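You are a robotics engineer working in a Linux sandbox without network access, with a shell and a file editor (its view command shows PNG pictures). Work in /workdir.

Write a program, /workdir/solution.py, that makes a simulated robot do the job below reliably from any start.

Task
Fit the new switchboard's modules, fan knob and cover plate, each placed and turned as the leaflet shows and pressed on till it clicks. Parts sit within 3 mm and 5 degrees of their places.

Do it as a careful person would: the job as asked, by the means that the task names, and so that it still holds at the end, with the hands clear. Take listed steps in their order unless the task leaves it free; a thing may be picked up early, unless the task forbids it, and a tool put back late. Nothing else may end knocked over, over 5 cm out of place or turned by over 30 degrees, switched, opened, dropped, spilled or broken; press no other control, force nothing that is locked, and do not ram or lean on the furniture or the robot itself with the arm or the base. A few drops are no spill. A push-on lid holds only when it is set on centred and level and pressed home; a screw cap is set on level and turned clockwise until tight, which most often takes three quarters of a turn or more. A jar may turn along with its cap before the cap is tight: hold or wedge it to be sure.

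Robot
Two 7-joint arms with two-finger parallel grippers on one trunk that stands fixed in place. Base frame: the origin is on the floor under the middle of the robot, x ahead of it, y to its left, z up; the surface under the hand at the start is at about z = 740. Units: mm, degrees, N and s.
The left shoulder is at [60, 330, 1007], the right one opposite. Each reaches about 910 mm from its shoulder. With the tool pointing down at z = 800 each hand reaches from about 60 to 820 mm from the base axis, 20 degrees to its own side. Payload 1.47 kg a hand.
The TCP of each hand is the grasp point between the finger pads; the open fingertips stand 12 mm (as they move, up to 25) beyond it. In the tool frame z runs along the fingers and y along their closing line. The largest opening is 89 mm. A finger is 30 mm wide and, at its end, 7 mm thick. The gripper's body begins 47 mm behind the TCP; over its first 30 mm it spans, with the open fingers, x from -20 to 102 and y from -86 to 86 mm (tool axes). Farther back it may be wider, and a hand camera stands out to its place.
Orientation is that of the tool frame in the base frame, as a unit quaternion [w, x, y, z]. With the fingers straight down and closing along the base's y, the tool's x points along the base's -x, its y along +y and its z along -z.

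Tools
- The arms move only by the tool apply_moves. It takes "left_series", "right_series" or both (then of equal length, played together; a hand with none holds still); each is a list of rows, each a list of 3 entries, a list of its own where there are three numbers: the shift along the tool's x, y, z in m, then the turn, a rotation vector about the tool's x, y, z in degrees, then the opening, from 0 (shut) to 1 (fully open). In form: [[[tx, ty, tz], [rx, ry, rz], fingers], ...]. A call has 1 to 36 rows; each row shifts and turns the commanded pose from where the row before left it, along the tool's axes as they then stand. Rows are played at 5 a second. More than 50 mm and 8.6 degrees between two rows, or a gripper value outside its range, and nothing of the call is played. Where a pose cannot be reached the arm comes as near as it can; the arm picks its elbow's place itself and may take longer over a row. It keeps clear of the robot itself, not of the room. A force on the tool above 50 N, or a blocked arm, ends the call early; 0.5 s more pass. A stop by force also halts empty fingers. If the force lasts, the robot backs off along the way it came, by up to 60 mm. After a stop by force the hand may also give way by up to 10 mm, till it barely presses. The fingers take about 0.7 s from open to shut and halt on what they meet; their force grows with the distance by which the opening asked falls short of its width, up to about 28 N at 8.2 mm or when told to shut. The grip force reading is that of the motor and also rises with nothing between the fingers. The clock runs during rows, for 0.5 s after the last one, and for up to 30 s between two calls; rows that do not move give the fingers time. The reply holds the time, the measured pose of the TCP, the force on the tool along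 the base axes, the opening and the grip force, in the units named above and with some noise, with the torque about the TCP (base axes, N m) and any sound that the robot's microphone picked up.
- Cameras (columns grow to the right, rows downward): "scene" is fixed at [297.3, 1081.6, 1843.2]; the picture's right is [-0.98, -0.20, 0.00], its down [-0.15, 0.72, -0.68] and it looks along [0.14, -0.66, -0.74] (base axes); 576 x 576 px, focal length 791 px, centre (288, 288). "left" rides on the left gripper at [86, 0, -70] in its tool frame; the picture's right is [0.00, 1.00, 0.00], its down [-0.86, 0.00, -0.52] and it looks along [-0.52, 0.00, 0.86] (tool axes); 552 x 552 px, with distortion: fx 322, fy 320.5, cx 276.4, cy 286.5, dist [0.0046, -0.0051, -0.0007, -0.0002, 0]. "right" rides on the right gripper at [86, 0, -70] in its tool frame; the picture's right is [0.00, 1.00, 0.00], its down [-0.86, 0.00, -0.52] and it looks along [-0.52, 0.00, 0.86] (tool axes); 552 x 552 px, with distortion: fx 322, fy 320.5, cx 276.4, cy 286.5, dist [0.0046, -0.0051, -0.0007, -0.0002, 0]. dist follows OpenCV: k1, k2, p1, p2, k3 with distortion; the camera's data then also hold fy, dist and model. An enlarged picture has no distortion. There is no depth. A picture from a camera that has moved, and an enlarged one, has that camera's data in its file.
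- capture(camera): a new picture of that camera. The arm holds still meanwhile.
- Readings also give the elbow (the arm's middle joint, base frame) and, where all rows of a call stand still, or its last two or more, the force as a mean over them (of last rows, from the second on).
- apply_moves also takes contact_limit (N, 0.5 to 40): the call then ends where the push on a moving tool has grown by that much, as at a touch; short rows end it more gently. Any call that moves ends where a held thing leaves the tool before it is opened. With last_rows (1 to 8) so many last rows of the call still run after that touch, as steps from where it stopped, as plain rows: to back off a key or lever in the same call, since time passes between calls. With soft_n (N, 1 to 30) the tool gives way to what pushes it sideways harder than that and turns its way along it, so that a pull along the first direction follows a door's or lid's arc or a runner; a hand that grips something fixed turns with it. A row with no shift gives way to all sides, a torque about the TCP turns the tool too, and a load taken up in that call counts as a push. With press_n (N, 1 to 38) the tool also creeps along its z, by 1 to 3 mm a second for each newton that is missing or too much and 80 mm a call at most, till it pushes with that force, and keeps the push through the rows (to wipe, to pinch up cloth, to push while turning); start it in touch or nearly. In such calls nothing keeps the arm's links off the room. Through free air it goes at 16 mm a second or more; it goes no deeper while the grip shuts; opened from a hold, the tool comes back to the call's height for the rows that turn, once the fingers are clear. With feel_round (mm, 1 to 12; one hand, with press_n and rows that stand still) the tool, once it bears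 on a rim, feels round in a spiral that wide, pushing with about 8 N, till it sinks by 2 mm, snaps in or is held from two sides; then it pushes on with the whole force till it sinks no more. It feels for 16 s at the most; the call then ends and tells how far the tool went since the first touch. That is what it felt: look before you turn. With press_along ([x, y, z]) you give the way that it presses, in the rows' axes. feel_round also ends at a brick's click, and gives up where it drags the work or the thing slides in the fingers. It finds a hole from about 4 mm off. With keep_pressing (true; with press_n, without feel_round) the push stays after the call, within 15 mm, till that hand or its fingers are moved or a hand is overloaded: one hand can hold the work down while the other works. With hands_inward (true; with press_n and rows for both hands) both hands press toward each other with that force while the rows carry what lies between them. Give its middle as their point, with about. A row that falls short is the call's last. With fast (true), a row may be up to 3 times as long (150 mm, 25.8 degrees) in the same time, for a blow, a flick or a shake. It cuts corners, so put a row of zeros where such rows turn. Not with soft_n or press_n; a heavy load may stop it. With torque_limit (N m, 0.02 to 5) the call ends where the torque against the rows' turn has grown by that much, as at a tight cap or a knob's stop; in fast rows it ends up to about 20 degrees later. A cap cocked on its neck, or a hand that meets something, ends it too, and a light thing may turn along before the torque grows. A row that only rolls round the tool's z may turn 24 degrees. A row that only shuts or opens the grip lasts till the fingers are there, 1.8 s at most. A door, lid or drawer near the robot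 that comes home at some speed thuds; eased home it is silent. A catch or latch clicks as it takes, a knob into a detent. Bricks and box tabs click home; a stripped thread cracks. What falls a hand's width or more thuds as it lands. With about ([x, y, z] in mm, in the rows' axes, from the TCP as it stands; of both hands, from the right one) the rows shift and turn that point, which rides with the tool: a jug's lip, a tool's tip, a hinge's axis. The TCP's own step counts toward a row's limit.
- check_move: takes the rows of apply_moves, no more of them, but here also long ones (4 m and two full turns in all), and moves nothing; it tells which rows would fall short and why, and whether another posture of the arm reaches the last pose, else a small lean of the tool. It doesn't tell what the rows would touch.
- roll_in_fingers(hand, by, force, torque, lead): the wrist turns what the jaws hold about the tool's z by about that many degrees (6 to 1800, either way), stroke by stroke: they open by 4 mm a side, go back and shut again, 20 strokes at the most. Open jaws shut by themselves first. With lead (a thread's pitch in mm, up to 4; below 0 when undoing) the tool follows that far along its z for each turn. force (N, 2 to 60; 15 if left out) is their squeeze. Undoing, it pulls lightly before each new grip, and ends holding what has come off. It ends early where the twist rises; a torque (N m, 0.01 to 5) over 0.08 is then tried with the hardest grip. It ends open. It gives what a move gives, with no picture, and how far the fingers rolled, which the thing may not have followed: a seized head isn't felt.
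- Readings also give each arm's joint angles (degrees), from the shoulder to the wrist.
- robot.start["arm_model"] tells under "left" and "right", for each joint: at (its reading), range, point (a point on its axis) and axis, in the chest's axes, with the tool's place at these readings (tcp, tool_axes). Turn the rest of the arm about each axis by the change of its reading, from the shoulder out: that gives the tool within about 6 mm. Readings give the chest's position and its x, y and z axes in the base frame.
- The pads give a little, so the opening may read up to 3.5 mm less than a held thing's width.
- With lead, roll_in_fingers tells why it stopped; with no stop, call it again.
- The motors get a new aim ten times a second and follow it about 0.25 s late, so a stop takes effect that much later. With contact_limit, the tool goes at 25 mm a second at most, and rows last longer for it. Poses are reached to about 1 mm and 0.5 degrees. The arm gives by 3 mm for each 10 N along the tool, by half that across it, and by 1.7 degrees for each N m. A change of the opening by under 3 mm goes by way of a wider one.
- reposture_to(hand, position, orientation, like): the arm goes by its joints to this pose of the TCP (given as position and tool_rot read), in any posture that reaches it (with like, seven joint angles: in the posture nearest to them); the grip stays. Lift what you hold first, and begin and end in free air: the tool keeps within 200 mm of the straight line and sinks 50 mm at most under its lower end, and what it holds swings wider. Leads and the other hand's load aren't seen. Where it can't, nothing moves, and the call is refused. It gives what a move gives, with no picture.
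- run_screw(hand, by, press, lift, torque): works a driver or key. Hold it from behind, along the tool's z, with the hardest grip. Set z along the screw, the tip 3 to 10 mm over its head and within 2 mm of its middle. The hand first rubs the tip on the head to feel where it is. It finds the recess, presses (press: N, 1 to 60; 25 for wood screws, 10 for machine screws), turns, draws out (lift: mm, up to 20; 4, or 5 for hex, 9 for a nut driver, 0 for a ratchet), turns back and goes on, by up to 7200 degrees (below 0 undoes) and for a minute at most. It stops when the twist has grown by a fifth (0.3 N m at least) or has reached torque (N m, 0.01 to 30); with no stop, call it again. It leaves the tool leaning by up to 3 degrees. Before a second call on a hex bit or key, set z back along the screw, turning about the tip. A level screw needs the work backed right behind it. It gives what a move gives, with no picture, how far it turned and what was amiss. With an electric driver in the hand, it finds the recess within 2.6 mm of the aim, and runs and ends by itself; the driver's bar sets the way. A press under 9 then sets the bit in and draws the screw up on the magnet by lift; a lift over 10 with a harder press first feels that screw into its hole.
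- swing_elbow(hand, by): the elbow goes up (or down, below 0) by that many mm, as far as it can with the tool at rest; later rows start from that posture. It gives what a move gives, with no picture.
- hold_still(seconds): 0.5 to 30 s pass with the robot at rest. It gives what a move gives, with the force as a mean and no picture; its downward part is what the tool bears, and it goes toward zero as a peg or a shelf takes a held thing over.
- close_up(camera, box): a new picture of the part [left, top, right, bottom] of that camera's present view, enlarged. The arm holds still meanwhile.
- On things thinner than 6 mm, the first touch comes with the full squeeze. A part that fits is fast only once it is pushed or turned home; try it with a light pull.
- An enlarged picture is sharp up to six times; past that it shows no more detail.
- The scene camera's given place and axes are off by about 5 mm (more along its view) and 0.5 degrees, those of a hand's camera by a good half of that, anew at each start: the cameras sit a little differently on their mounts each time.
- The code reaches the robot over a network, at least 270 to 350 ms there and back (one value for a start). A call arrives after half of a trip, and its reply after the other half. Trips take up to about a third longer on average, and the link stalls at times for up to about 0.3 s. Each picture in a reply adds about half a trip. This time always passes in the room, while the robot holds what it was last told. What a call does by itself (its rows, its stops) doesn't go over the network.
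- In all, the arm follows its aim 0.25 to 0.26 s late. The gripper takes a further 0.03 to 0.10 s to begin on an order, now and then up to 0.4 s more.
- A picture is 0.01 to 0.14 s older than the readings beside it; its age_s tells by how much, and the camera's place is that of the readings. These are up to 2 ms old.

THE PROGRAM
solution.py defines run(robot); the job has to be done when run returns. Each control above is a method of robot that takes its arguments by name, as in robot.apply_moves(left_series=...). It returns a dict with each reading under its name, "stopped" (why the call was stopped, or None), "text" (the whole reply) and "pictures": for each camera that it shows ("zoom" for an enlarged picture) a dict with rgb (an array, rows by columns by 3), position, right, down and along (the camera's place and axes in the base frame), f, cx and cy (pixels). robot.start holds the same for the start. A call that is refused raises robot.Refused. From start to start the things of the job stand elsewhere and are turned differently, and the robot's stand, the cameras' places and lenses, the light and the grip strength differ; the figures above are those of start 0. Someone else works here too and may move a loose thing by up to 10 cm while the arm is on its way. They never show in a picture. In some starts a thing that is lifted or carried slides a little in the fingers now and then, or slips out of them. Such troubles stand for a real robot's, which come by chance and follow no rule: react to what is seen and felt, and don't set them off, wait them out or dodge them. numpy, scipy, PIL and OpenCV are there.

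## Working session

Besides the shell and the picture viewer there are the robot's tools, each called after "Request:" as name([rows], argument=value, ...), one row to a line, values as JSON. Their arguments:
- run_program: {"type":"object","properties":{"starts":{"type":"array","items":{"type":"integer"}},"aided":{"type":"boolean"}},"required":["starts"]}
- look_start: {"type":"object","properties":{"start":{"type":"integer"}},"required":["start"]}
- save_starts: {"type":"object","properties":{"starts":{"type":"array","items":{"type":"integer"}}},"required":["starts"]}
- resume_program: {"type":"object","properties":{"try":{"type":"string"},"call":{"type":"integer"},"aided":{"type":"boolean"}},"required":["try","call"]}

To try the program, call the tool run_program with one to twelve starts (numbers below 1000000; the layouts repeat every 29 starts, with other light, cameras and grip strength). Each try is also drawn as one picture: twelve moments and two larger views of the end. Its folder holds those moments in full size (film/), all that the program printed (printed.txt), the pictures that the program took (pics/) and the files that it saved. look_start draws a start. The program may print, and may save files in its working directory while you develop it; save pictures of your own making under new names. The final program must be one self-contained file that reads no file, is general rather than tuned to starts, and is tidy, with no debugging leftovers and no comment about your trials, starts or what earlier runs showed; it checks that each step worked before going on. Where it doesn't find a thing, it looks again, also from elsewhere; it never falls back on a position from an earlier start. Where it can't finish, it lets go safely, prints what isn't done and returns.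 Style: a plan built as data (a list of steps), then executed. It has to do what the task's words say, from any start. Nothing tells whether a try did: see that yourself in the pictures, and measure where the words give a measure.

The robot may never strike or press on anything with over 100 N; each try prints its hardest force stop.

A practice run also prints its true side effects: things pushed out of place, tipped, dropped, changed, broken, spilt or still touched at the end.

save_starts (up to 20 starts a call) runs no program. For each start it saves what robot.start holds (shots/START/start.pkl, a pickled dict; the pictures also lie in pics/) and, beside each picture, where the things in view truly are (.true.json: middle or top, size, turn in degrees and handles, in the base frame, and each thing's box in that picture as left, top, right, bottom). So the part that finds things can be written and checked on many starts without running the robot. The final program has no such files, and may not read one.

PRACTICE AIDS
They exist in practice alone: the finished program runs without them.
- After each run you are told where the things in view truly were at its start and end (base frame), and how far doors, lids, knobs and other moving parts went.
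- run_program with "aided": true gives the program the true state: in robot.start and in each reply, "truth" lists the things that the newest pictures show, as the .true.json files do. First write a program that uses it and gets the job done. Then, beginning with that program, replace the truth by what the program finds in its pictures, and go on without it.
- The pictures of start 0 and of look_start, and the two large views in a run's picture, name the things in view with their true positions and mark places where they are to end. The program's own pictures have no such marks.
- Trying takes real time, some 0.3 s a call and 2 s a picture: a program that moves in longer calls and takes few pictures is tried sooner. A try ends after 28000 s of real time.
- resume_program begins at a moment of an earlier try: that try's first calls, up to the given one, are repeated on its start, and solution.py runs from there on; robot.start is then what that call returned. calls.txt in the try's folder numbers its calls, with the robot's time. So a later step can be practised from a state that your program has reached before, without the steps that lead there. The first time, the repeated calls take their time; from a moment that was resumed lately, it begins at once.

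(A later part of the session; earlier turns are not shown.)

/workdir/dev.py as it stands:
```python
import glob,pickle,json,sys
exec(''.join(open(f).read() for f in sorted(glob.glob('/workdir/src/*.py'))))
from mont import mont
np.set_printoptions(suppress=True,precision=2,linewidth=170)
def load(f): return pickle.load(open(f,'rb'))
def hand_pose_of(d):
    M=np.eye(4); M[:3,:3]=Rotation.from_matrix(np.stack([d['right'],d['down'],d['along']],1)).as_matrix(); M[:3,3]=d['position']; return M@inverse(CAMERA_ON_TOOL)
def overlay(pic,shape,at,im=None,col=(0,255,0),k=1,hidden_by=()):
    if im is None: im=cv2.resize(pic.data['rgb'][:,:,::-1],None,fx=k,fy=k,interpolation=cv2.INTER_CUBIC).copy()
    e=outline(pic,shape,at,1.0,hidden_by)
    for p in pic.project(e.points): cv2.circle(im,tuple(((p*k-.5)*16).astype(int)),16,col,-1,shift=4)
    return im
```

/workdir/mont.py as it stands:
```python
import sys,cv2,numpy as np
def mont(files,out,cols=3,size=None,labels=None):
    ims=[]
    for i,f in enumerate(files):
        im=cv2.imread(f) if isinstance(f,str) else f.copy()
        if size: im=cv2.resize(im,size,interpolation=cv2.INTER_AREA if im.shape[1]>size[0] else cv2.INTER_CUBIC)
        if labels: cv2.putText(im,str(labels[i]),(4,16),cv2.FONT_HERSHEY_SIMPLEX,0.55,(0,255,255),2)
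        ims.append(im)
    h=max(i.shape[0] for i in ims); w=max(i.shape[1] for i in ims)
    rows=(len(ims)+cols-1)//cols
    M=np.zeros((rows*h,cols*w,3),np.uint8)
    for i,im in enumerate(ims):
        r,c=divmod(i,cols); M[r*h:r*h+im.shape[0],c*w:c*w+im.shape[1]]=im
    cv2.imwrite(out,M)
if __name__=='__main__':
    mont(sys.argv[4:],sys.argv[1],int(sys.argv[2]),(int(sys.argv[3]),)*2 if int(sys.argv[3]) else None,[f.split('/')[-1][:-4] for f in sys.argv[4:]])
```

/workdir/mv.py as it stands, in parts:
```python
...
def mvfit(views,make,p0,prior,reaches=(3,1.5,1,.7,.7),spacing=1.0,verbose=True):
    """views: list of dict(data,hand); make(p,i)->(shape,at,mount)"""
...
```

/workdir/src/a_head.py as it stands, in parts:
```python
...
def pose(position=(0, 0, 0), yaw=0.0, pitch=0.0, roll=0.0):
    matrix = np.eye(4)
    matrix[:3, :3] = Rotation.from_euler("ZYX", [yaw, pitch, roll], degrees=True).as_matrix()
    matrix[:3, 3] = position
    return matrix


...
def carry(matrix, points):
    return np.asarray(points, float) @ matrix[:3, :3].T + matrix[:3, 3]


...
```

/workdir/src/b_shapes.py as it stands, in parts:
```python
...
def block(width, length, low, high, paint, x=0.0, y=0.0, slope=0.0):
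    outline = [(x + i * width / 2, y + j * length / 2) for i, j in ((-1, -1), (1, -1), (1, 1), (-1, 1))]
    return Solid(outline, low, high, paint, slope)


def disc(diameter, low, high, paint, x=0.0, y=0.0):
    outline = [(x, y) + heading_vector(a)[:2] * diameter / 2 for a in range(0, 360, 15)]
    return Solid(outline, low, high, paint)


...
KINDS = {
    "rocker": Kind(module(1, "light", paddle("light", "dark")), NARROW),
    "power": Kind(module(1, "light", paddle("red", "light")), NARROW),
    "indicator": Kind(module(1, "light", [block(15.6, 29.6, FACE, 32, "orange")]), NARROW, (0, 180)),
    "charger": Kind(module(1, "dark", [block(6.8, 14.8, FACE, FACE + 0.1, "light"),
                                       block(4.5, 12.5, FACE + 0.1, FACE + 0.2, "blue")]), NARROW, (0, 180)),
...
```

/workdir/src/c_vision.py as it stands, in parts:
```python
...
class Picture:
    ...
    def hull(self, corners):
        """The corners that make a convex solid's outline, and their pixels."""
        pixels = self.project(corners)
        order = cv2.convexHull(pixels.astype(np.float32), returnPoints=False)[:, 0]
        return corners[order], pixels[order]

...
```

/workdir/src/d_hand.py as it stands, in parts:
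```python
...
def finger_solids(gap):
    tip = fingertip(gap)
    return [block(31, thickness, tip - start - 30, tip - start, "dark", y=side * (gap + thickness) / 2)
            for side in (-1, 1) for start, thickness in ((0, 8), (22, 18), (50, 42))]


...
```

```bash
cd /workdir && cat > tmp/v4.py <<'E'
import sys; sys.path.insert(0,'/workdir')
from mv import *
R='runs/014_start0/'
M=load('tmp/mounts0.pkl')['right']
def frustum(d0,d1,low,high,paint):
    s=disc(d0,low,high,paint); s.corners[1::2,:2]*=d1/d0; return s
def mod(p,paint): return [block(p['bw'],p['bl'],0,p['bh'],'dark'),block(p['fw'],p['fl'],p['bh'],p['fh'],paint)]
def dot(p,paint,x,y,d): return disc(d,p['fh'],p['fh']+.1,paint,x,y)
N=dict(bw=19.2,bl=40.2,bh=20,fw=21.9,fl=44.7,fh=29.5); W=dict(N,bw=41.7,fw=44.4)
def pad(p,a,b): return [block(p['pw'],p['pl'],p['fh'],p['ph'],a,y=p['py'],slope=p['ps']/100),block(p['dw'],p['dl'],p['dz'],p['dz']+.1,b,y=p['dy'])]
P=dict(pw=18,pl=39,ph=30.9,ps=-7,py=0.001,dw=9,dl=3,dz=31.9,dy=-15)
S={'rocker':(dict(N,**P),lambda p:mod(p,'light')+pad(p,'light','dark')),
'power':(dict(N,**P),lambda p:mod(p,'light')+pad(p,'red','light')),
'indicator':(dict(N,lw=15.6,ll=29.6,lh=32),lambda p:mod(p,'light')+[block(p['lw'],p['ll'],p['fh'],p['lh'],'orange')]),
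'charger':(dict(N,a=6.8,b=14.8,c=4.5,d=12.5,h=29.5),lambda p:mod(p,'dark')+[block(p['a'],p['b'],p['h'],p['h']+.1,'light'),block(p['c'],p['d'],p['h']+.1,p['h']+.2,'blue')]),
'blank':(N,lambda p:mod(p,'light')),
'socket':(dict(W,y0=11,d0=7.4,x1=8.5,y1=-1,d1=4.7,x2=9.5,y2=-11.5,d2=5.9),lambda p:mod(p,'light')+[dot(p,'dark',0,p['y0'],p['d0'])]+[dot(p,'dark',s*p['x%d'%k],p['y%d'%k],p['d%d'%k]) for k in (1,2) for s in (-1,1)]),
'regulator':(dict(W,r=18,d0=3.9,d1=1.8,d2=2.4,d3=3,sd=6,sh=39.5),lambda p:mod(p,'light')+[dot(p,'red',0,p['r'],p['d0']),dot(p,'dark',p['r'],0,p['d1']),dot(p,'dark',p['r']*.707,-p['r']*.707,p['d2']),dot(p,'dark',0,-p['r'],p['d3']),disc(p['sd'],p['fh'],p['sh'],'grey')]),
'fan':(dict(d0=27,d1=25,h=15,pw=2.2,pl=10,py=7.5),lambda p:[frustum(p['d0'],p['d1'],0,p['h'],'grey'),block(p['pw'],p['pl'],p['h'],p['h']+.1,'light',y=p['py'])]),
}
ims=[]
for n in sys.argv[1:]:
    V=[load(R+f'{n}{i}.pkl') for i in range(3)]; t=V[0]['truth']; d,f=S[n]
    def make(p,i): return f(p),pose((p['x'],p['y'],t['foot_top_z'][0]),p['yaw']),M
    p0=dict(x=t['centre'][0]+.3,y=t['centre'][1],yaw=t['yaw'],**d); print(n,t['centre'],t['yaw'],t['foot_top_z'])
    p,pics=mvfit(V,make,p0,dict(x=3,y=3,bh=.2),reaches=(1.5,.8,.5,.4))
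    for i,pic in enumerate(pics): ims.append(overlay(pic,*make(p,i)[:2]))
mont(ims,'tmp/m_%s.png'%sys.argv[1],6,(320,320))
E
(python3 tmp/v4.py rocker power indicator socket > tmp/o1 & python3 tmp/v4.py regulator charger blank fan > tmp/o2; wait; cat tmp/o1 tmp/o2); python3 -c "
import cv2,numpy as np
cv2.imwrite('tmp/m.png',np.vstack([cv2.imread('tmp/m_rocker.png'),cv2.imread('tmp/m_regulator.png')]))"
```

```text
rocker [470.0, -213.0, 760.0] 107.0 [744.0, 776.0]
{'x': 470.04, 'y': -212.76, 'yaw': 106.49, 'bw': 19.38, 'bl': 39.48, 'bh': 19.94, 'fw': 22.34, 'fl': 44.83, 'fh': 27.63, 'pw': 18.33, 'pl': 39.0, 'ph': 31.29, 'ps': 0.05, 'py': 0.0, 'dw': 8.87, 'dl': 2.96, 'dz': 31.64, 'dy': -14.69} med {0: (122, 0.1), 1: (415, 0.06), 2: (39, 0.01), 3: (69, 0.13)}
power [729.0, -311.0, 756.0] 142.0 [740.0, 772.0]
{'x': 729.24, 'y': -311.29, 'yaw': 142.15, 'bw': 20.37, 'bl': 40.14, 'bh': 20.53, 'fw': 22.01, 'fl': 44.57, 'fh': 28.68, 'pw': 18.02, 'pl': 39.65, 'ph': 30.86, 'ps': -5.9, 'py': 0.22, 'dw': 8.79, 'dl': 2.86, 'dz': 32.78, 'dy': -14.6} med {0: (121, 0.09), 1: (346, 0.05), 2: (346, 0.07), 3: (62, 0.07)}
indicator [371.0, -194.0, 756.0] 30.0 [740.0, 772.0]
{'x': 371.54, 'y': -194.13, 'yaw': 29.91, 'bw': 18.67, 'bl': 42.11, 'bh': 21.89, 'fw': 21.7, 'fl': 44.31, 'fh': 29.99, 'lw': 14.75, 'll': 29.73, 'lh': 31.87} med {0: (73, 0.08), 1: (393, 0.04), 2: (259, 0.06)}
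socket [608.0, -284.0, 759.0] 9.0 [744.0, 773.0]
{'x': 608.07, 'y': -283.99, 'yaw': 8.66, 'bw': 44.09, 'bl': 39.83, 'bh': 19.15, 'fw': 44.26, 'fl': 44.28, 'fh': 29.13, 'y0': 10.7, 'd0': 7.51, 'x1': 8.5, 'y1': -1.04, 'd1': 4.69, 'x2': 9.53, 'y2': -11.57, 'd2': 5.89} med {0: (134, 0.04), 1: (554, 0.04), 2: (69, 0.12), 3: (42, 0.14), 4: (42, 0.09), 5: (54, 0.11), 6: (54, 0.11)}
regulator [624.0, -177.0, 764.0] -26.0 [744.0, 784.0]
{'x': 624.19, 'y': -177.08, 'yaw': -26.48, 'bw': 42.38, 'bl': 40.17, 'bh': 20.05, 'fw': 44.49, 'fl': 44.63, 'fh': 28.65, 'r': 17.84, 'd0': 3.88, 'd1': 1.63, 'd2': 2.28, 'd3': 2.9, 'sd': 5.95, 'sh': 37.91} med {0: (144, 0.04), 1: (550, 0.09), 2: (36, 0.19), 3: (30, 0.16), 4: (30, 0.13), 5: (30, 0.14), 6: (97, 0.12)}
charger [433.0, 59.0, 755.0] -126.0 [740.0, 769.0]
{'x': 433.22, 'y': 58.63, 'yaw': -126.64, 'bw': 19.5, 'bl': 40.76, 'bh': 16.07, 'fw': 21.19, 'fl': 43.67, 'fh': 28.9, 'a': 6.63, 'b': 14.63, 'c': 4.4, 'd': 12.52, 'h': 28.66} med {0: (147, 0.24), 1: (333, 0.06), 2: (126, 0.15), 3: (98, 0.12)}
blank [523.0, -339.0, 759.0] 149.0 [744.0, 773.0]
{'x': 523.17, 'y': -338.98, 'yaw': 148.5, 'bw': 20.59, 'bl': 40.23, 'bh': 19.94, 'fw': 21.94, 'fl': 44.72, 'fh': 28.36} med {0: (82, 0.06), 1: (327, 0.02)}
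fan [720.0, -84.0, 747.0] 173.0 [740.0, 755.0]
{'x': 720.78, 'y': -83.72, 'yaw': 169.21, 'd0': 27.37, 'd1': 25.76, 'h': 15.39, 'pw': 2.04, 'pl': 9.8, 'py': 7.17} med {0: (249, 0.19), 1: (66, 0.25)}
```

View /workdir/tmp/m.png

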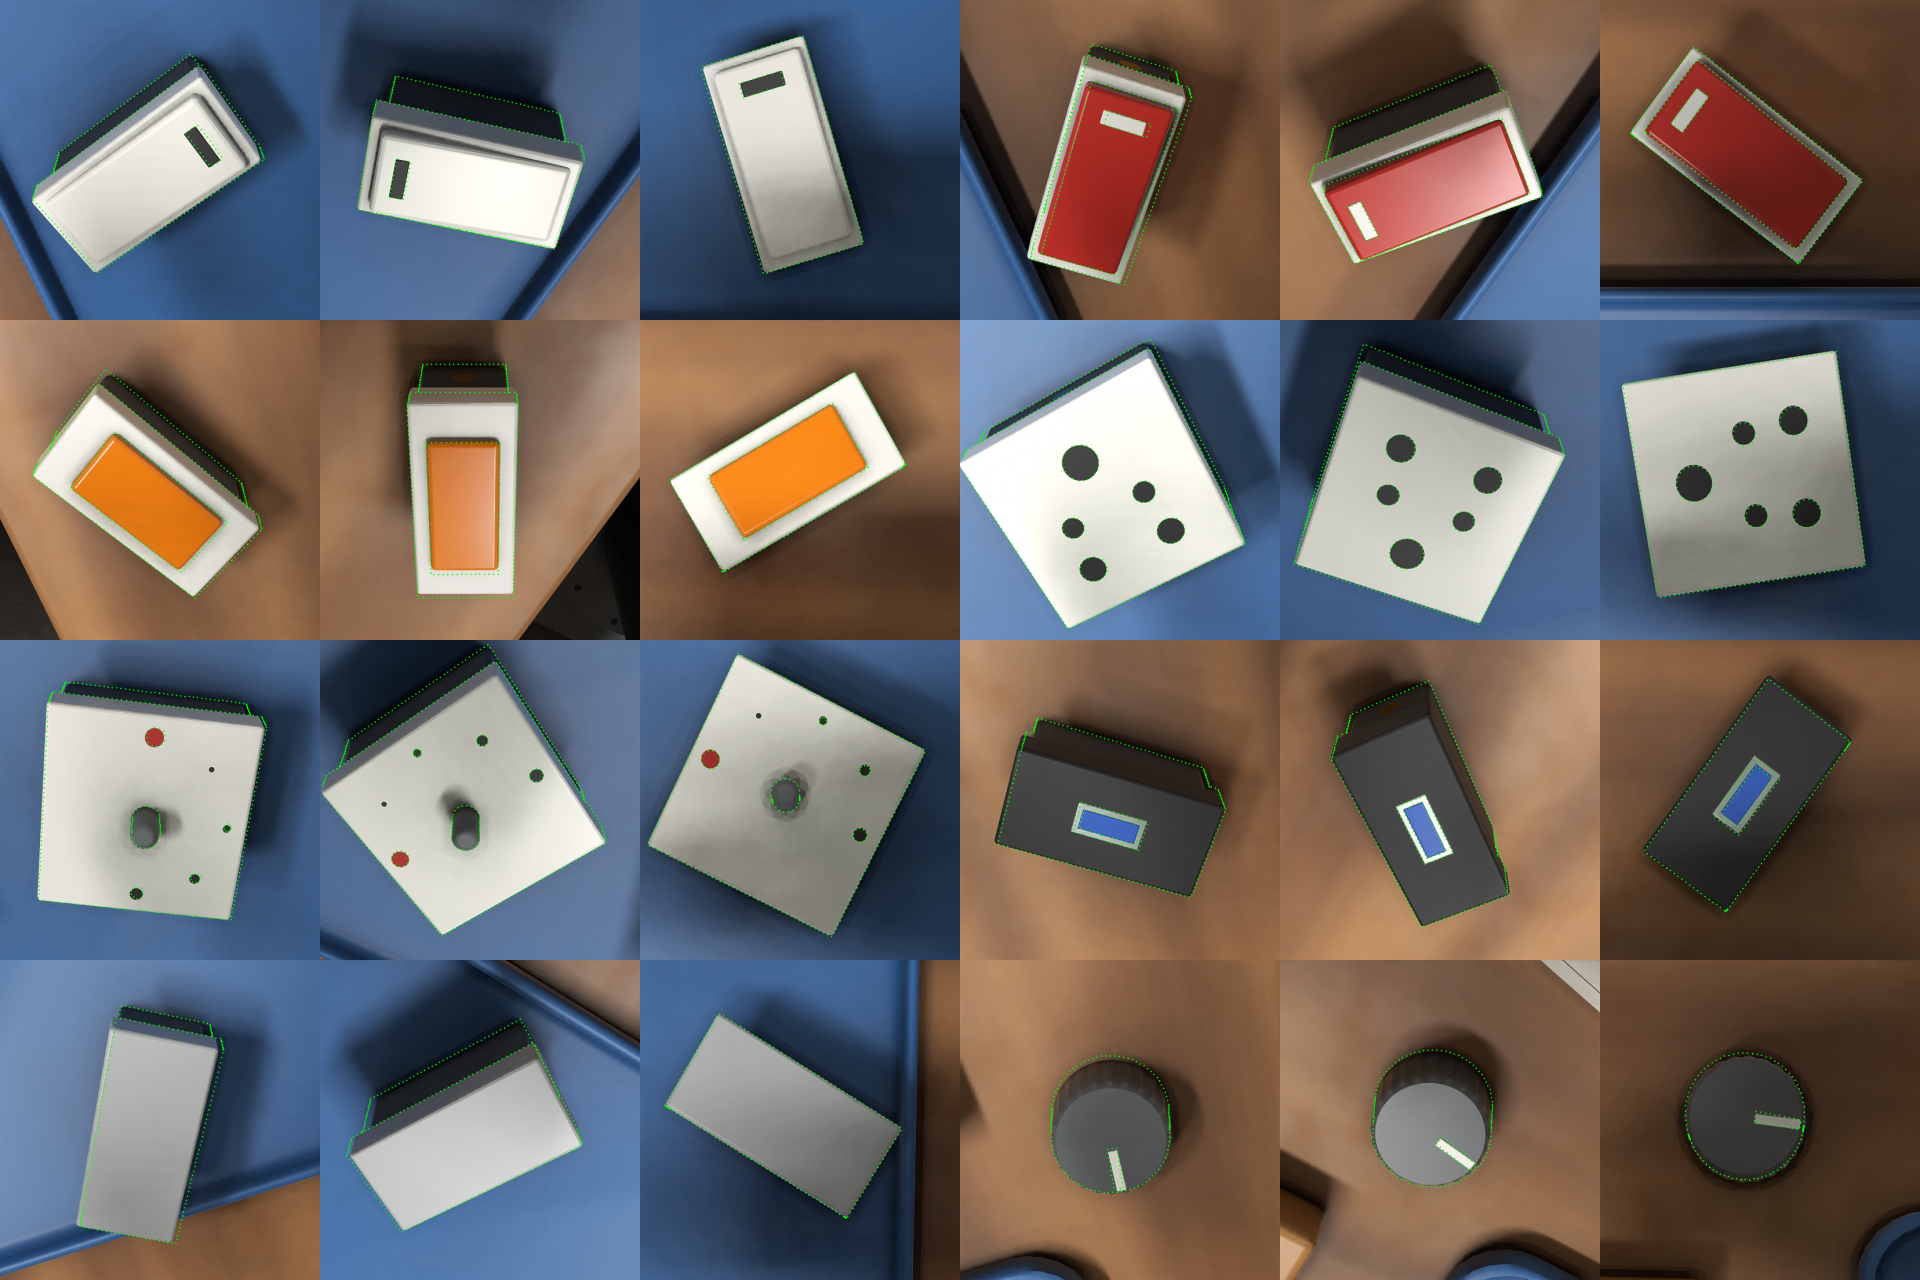

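```bash
cd /workdir && sed -e "s/def make(p,i): return f(p),pose((p\['x'\],p\['y'\],t\['foot_top_z'\]\[0\]),p\['yaw'\]),M/def make(p,i): return f(p),pose((p['x%d_'%i],p['y%d_'%i],t['foot_top_z'][0]),p['yaw%d'%i]),M/" -e "s/p0=dict(x=t\['centre'\]\[0\]+.3,y=t\['centre'\]\[1\],yaw=t\['yaw'\],\*\*d)/p0=dict(**{k%i:v for i in range(3) for k,v in (('x%d_',t['centre'][0]),('y%d_',t['centre'][1]),('yaw%d',t['yaw']))},**d)/" -e "s/dict(x=3,y=3,bh=.2)/dict(bh=.3,fh=.001,h=.001)/" -e "s/fh=29.5/fh=29.3/; s/h=29.5/h=29.3/" tmp/v4.py > tmp/v5.py; (python3 tmp/v5.py rocker power indicator socket > tmp/o1 & python3 tmp/v5.py regulator charger blank fan > tmp/o2; wait; cat tmp/o1 tmp/o2); python3 -c "
import pickle
for n in ['power0','power1','blank0','indicator1','socket0']: print(n,pickle.load(open('runs/014_start0/%s.pkl'%n,'rb'))['data'].get('age_s'))"
```

```text
rocker [470.0, -213.0, 760.0] 107.0 [744.0, 776.0]
{'x0_': 469.75, 'y0_': -212.33, 'yaw0': 106.45, 'x1_': 470.43, 'y1_': -213.32, 'yaw1': 106.49, 'x2_': 469.89, 'y2_': -212.98, 'yaw2': 106.42, 'bw': 18.44, 'bl': 39.18, 'bh': 20.85, 'fw': 21.8, 'fl': 44.42, 'fh': 29.3, 'pw': 18.35, 'pl': 39.0, 'ph': 32.43, 'ps': 0.04, 'py': 0.0, 'dw': 8.87, 'dl': 2.88, 'dz': 33.04, 'dy': -14.6} med {0: (123, 0.04), 1: (418, 0.02), 2: (39, 0.01), 3: (69, 0.02)}
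power [729.0, -311.0, 756.0] 142.0 [740.0, 772.0]
{'x0_': 728.52, 'y0_': -310.6, 'yaw0': 142.17, 'x1_': 729.37, 'y1_': -311.57, 'yaw1': 142.16, 'x2_': 729.19, 'y2_': -311.22, 'yaw2': 142.15, 'bw': 19.94, 'bl': 39.73, 'bh': 21.03, 'fw': 21.86, 'fl': 44.43, 'fh': 29.3, 'pw': 18.13, 'pl': 39.61, 'ph': 31.21, 'ps': -5.73, 'py': 0.18, 'dw': 8.82, 'dl': 2.87, 'dz': 33.18, 'dy': -14.59} med {0: (85, 0.06), 1: (446, 0.04), 2: (357, 0.05), 3: (69, 0.03)}
indicator [371.0, -194.0, 756.0] 30.0 [740.0, 772.0]
{'x0_': 371.18, 'y0_': -194.03, 'yaw0': 29.82, 'x1_': 371.85, 'y1_': -194.72, 'yaw1': 30.02, 'x2_': 371.66, 'y2_': -194.13, 'yaw2': 29.93, 'bw': 19.13, 'bl': 40.13, 'bh': 20.79, 'fw': 21.74, 'fl': 44.43, 'fh': 29.3, 'lw': 14.82, 'll': 29.76, 'lh': 31.07} med {0: (68, 0.09), 1: (438, 0.03), 2: (276, 0.04)}
socket [608.0, -284.0, 759.0] 9.0 [744.0, 773.0]
{'x0_': 608.07, 'y0_': -283.87, 'yaw0': 8.64, 'x1_': 608.11, 'y1_': -284.23, 'yaw1': 8.72, 'x2_': 608.2, 'y2_': -283.86, 'yaw2': 8.69, 'bw': 44.02, 'bl': 39.59, 'bh': 20.03, 'fw': 44.27, 'fl': 44.38, 'fh': 29.3, 'y0': 10.7, 'd0': 7.51, 'x1': 8.51, 'y1': -1.01, 'd1': 4.72, 'x2': 9.52, 'y2': -11.53, 'd2': 5.92} med {0: (132, 0.05), 1: (550, 0.04), 2: (69, 0.08), 3: (42, 0.08), 4: (42, 0.08), 5: (54, 0.07), 6: (54, 0.08)}
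regulator [624.0, -177.0, 764.0] -26.0 [744.0, 784.0]
{'x0_': 623.99, 'y0_': -176.74, 'yaw0': -26.54, 'x1_': 624.36, 'y1_': -177.45, 'yaw1': -26.46, 'x2_': 624.19, 'y2_': -177.05, 'yaw2': -26.46, 'bw': 41.72, 'bl': 39.66, 'bh': 20.82, 'fw': 44.28, 'fl': 44.48, 'fh': 29.3, 'r': 17.85, 'd0': 3.9, 'd1': 1.67, 'd2': 2.29, 'd3': 2.91, 'sd': 5.91, 'sh': 38.68} med {0: (150, 0.05), 1: (546, 0.02), 2: (36, 0.12), 3: (30, 0.12), 4: (30, 0.11), 5: (30, 0.12), 6: (98, 0.05)}
charger [433.0, 59.0, 755.0] -126.0 [740.0, 769.0]
{'x0_': 432.99, 'y0_': 59.14, 'yaw0': -126.59, 'x1_': 433.37, 'y1_': 58.18, 'yaw1': -126.57, 'x2_': 433.61, 'y2_': 58.69, 'yaw2': -126.65, 'bw': 18.96, 'bl': 41.33, 'bh': 19.82, 'fw': 21.52, 'fl': 44.22, 'fh': 29.3, 'a': 6.68, 'b': 14.7, 'c': 4.41, 'd': 12.41, 'h': 29.3} med {0: (137, 0.19), 1: (350, 0.06), 2: (126, 0.05), 3: (99, 0.05)}
blank [523.0, -339.0, 759.0] 149.0 [744.0, 773.0]
{'x0_': 522.51, 'y0_': -338.11, 'yaw0': 148.66, 'x1_': 523.12, 'y1_': -339.81, 'yaw1': 148.55, 'x2_': 523.1, 'y2_': -338.99, 'yaw2': 148.53, 'bw': 19.74, 'bl': 39.41, 'bh': 20.9, 'fw': 21.8, 'fl': 44.47, 'fh': 29.3} med {0: (88, 0.06), 1: (416, 0.02)}
fan [720.0, -84.0, 747.0] 173.0 [740.0, 755.0]
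{'x0_': 720.68, 'y0_': -84.09, 'yaw0': 172.02, 'x1_': 720.76, 'y1_': -83.36, 'yaw1': 168.73, 'x2_': 719.41, 'y2_': -84.41, 'yaw2': 176.65, 'd0': 26.47, 'd1': 26.05, 'h': 15.0, 'pw': 2.05, 'pl': 9.72, 'py': 7.47} med {0: (283, 0.11), 1: (64, 0.08)}
power0 0.091
power1 0.094
blank0 0.091
indicator1 0.103
socket0 0.103
```

```bash
cd /workdir && cat > tmp/v6.py <<'E'
import sys; sys.path.insert(0,'/workdir')
from dev import *
R='runs/014_start0/'; M=load('tmp/mounts0.pkl')['left']
ims=[];lab=[]
for n in ['cover','coverz']:
    for i in range(3):
        d=load(R+f'{n}{i}.pkl'); p=Picture(d['data'],d['hand'],M); t=load(R+'cover0.pkl')['truth']
        ims.append(overlay(p,KINDS['cover'].shape,pose((*t['centre'][:2],t['foot_top_z'][0]),t['yaw']))); lab.append(f'{n}{i}')
print(t)
mont(ims,'tmp/m.png',3,None,lab)
E
python3 tmp/v6.py
```

```text
{'name': 'cover plate', 'centre': [519.0, 429.0, 756.0], 'size': [225.0, 147.0, 8.0], 'yaw': -162.0, 'tilt': 0, 'foot_top_z': [751.0, 760.0]}
```

View /workdir/tmp/m.png

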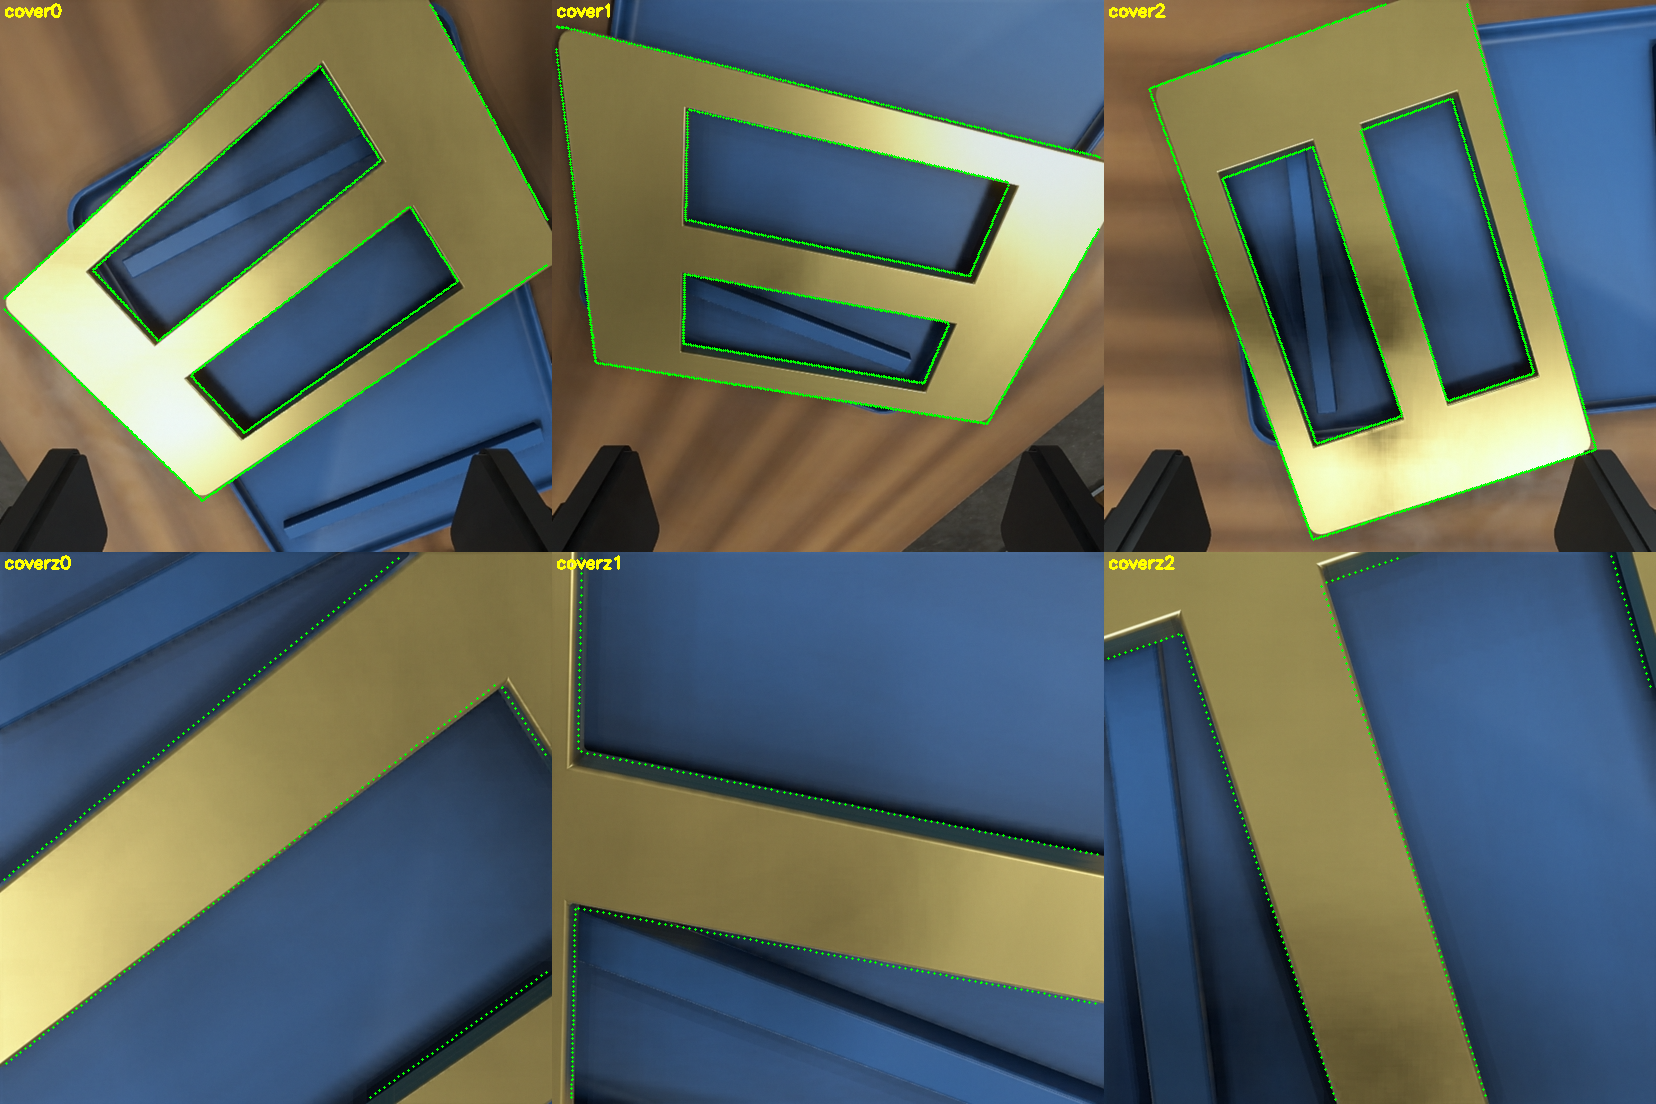

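```bash
cd /workdir && cat > tmp/v7.py <<'E'
import sys; sys.path.insert(0,'/workdir')
from dev import *
R='runs/014_start0/'; M=load('tmp/mounts0.pkl')['left']
def wire(p,shape,at,im,k,col=(0,255,0)):
    for s in shape:
        h=p.hull(carry(at,s.corners))[1]; cv2.polylines(im,[(h*k).astype(np.int32)],True,col,1)
ims=[];lab=[]
for i in range(4):
    d=load(R+f'hand{i}.pkl'); p=Picture(d['data'],d['hand'],M); k=2
    im=cv2.resize(p.data['rgb'][:,:,::-1],None,fx=k,fy=k,interpolation=cv2.INTER_CUBIC).copy()
    wire(p,finger_solids(d['gap']),d['other'],im,k)
    wire(p,[block(122,172,-77,-47,'dark',x=41),block(44,44,-100,-47,'dark',x=86),disc(90,-250,-77,'dark')],d['other'],im,k,(0,0,255))
    ims.append(im[:800,150:950]); lab.append(d['gap'])
d=load(R+'over.pkl'); p=Picture(d['data'],d['hand'],M)
im=cv2.resize(p.data['rgb'][:,:,::-1],(800,800)).copy()
wire(p,[block(420,193,0,265,'light')],pose((878,48,740),-98),im,800/552)
ims.append(im); lab.append('over')
mont(ims,'tmp/m.png',3,(640,640),lab)
E
python3 tmp/v7.py
```

```text
(no output)
```

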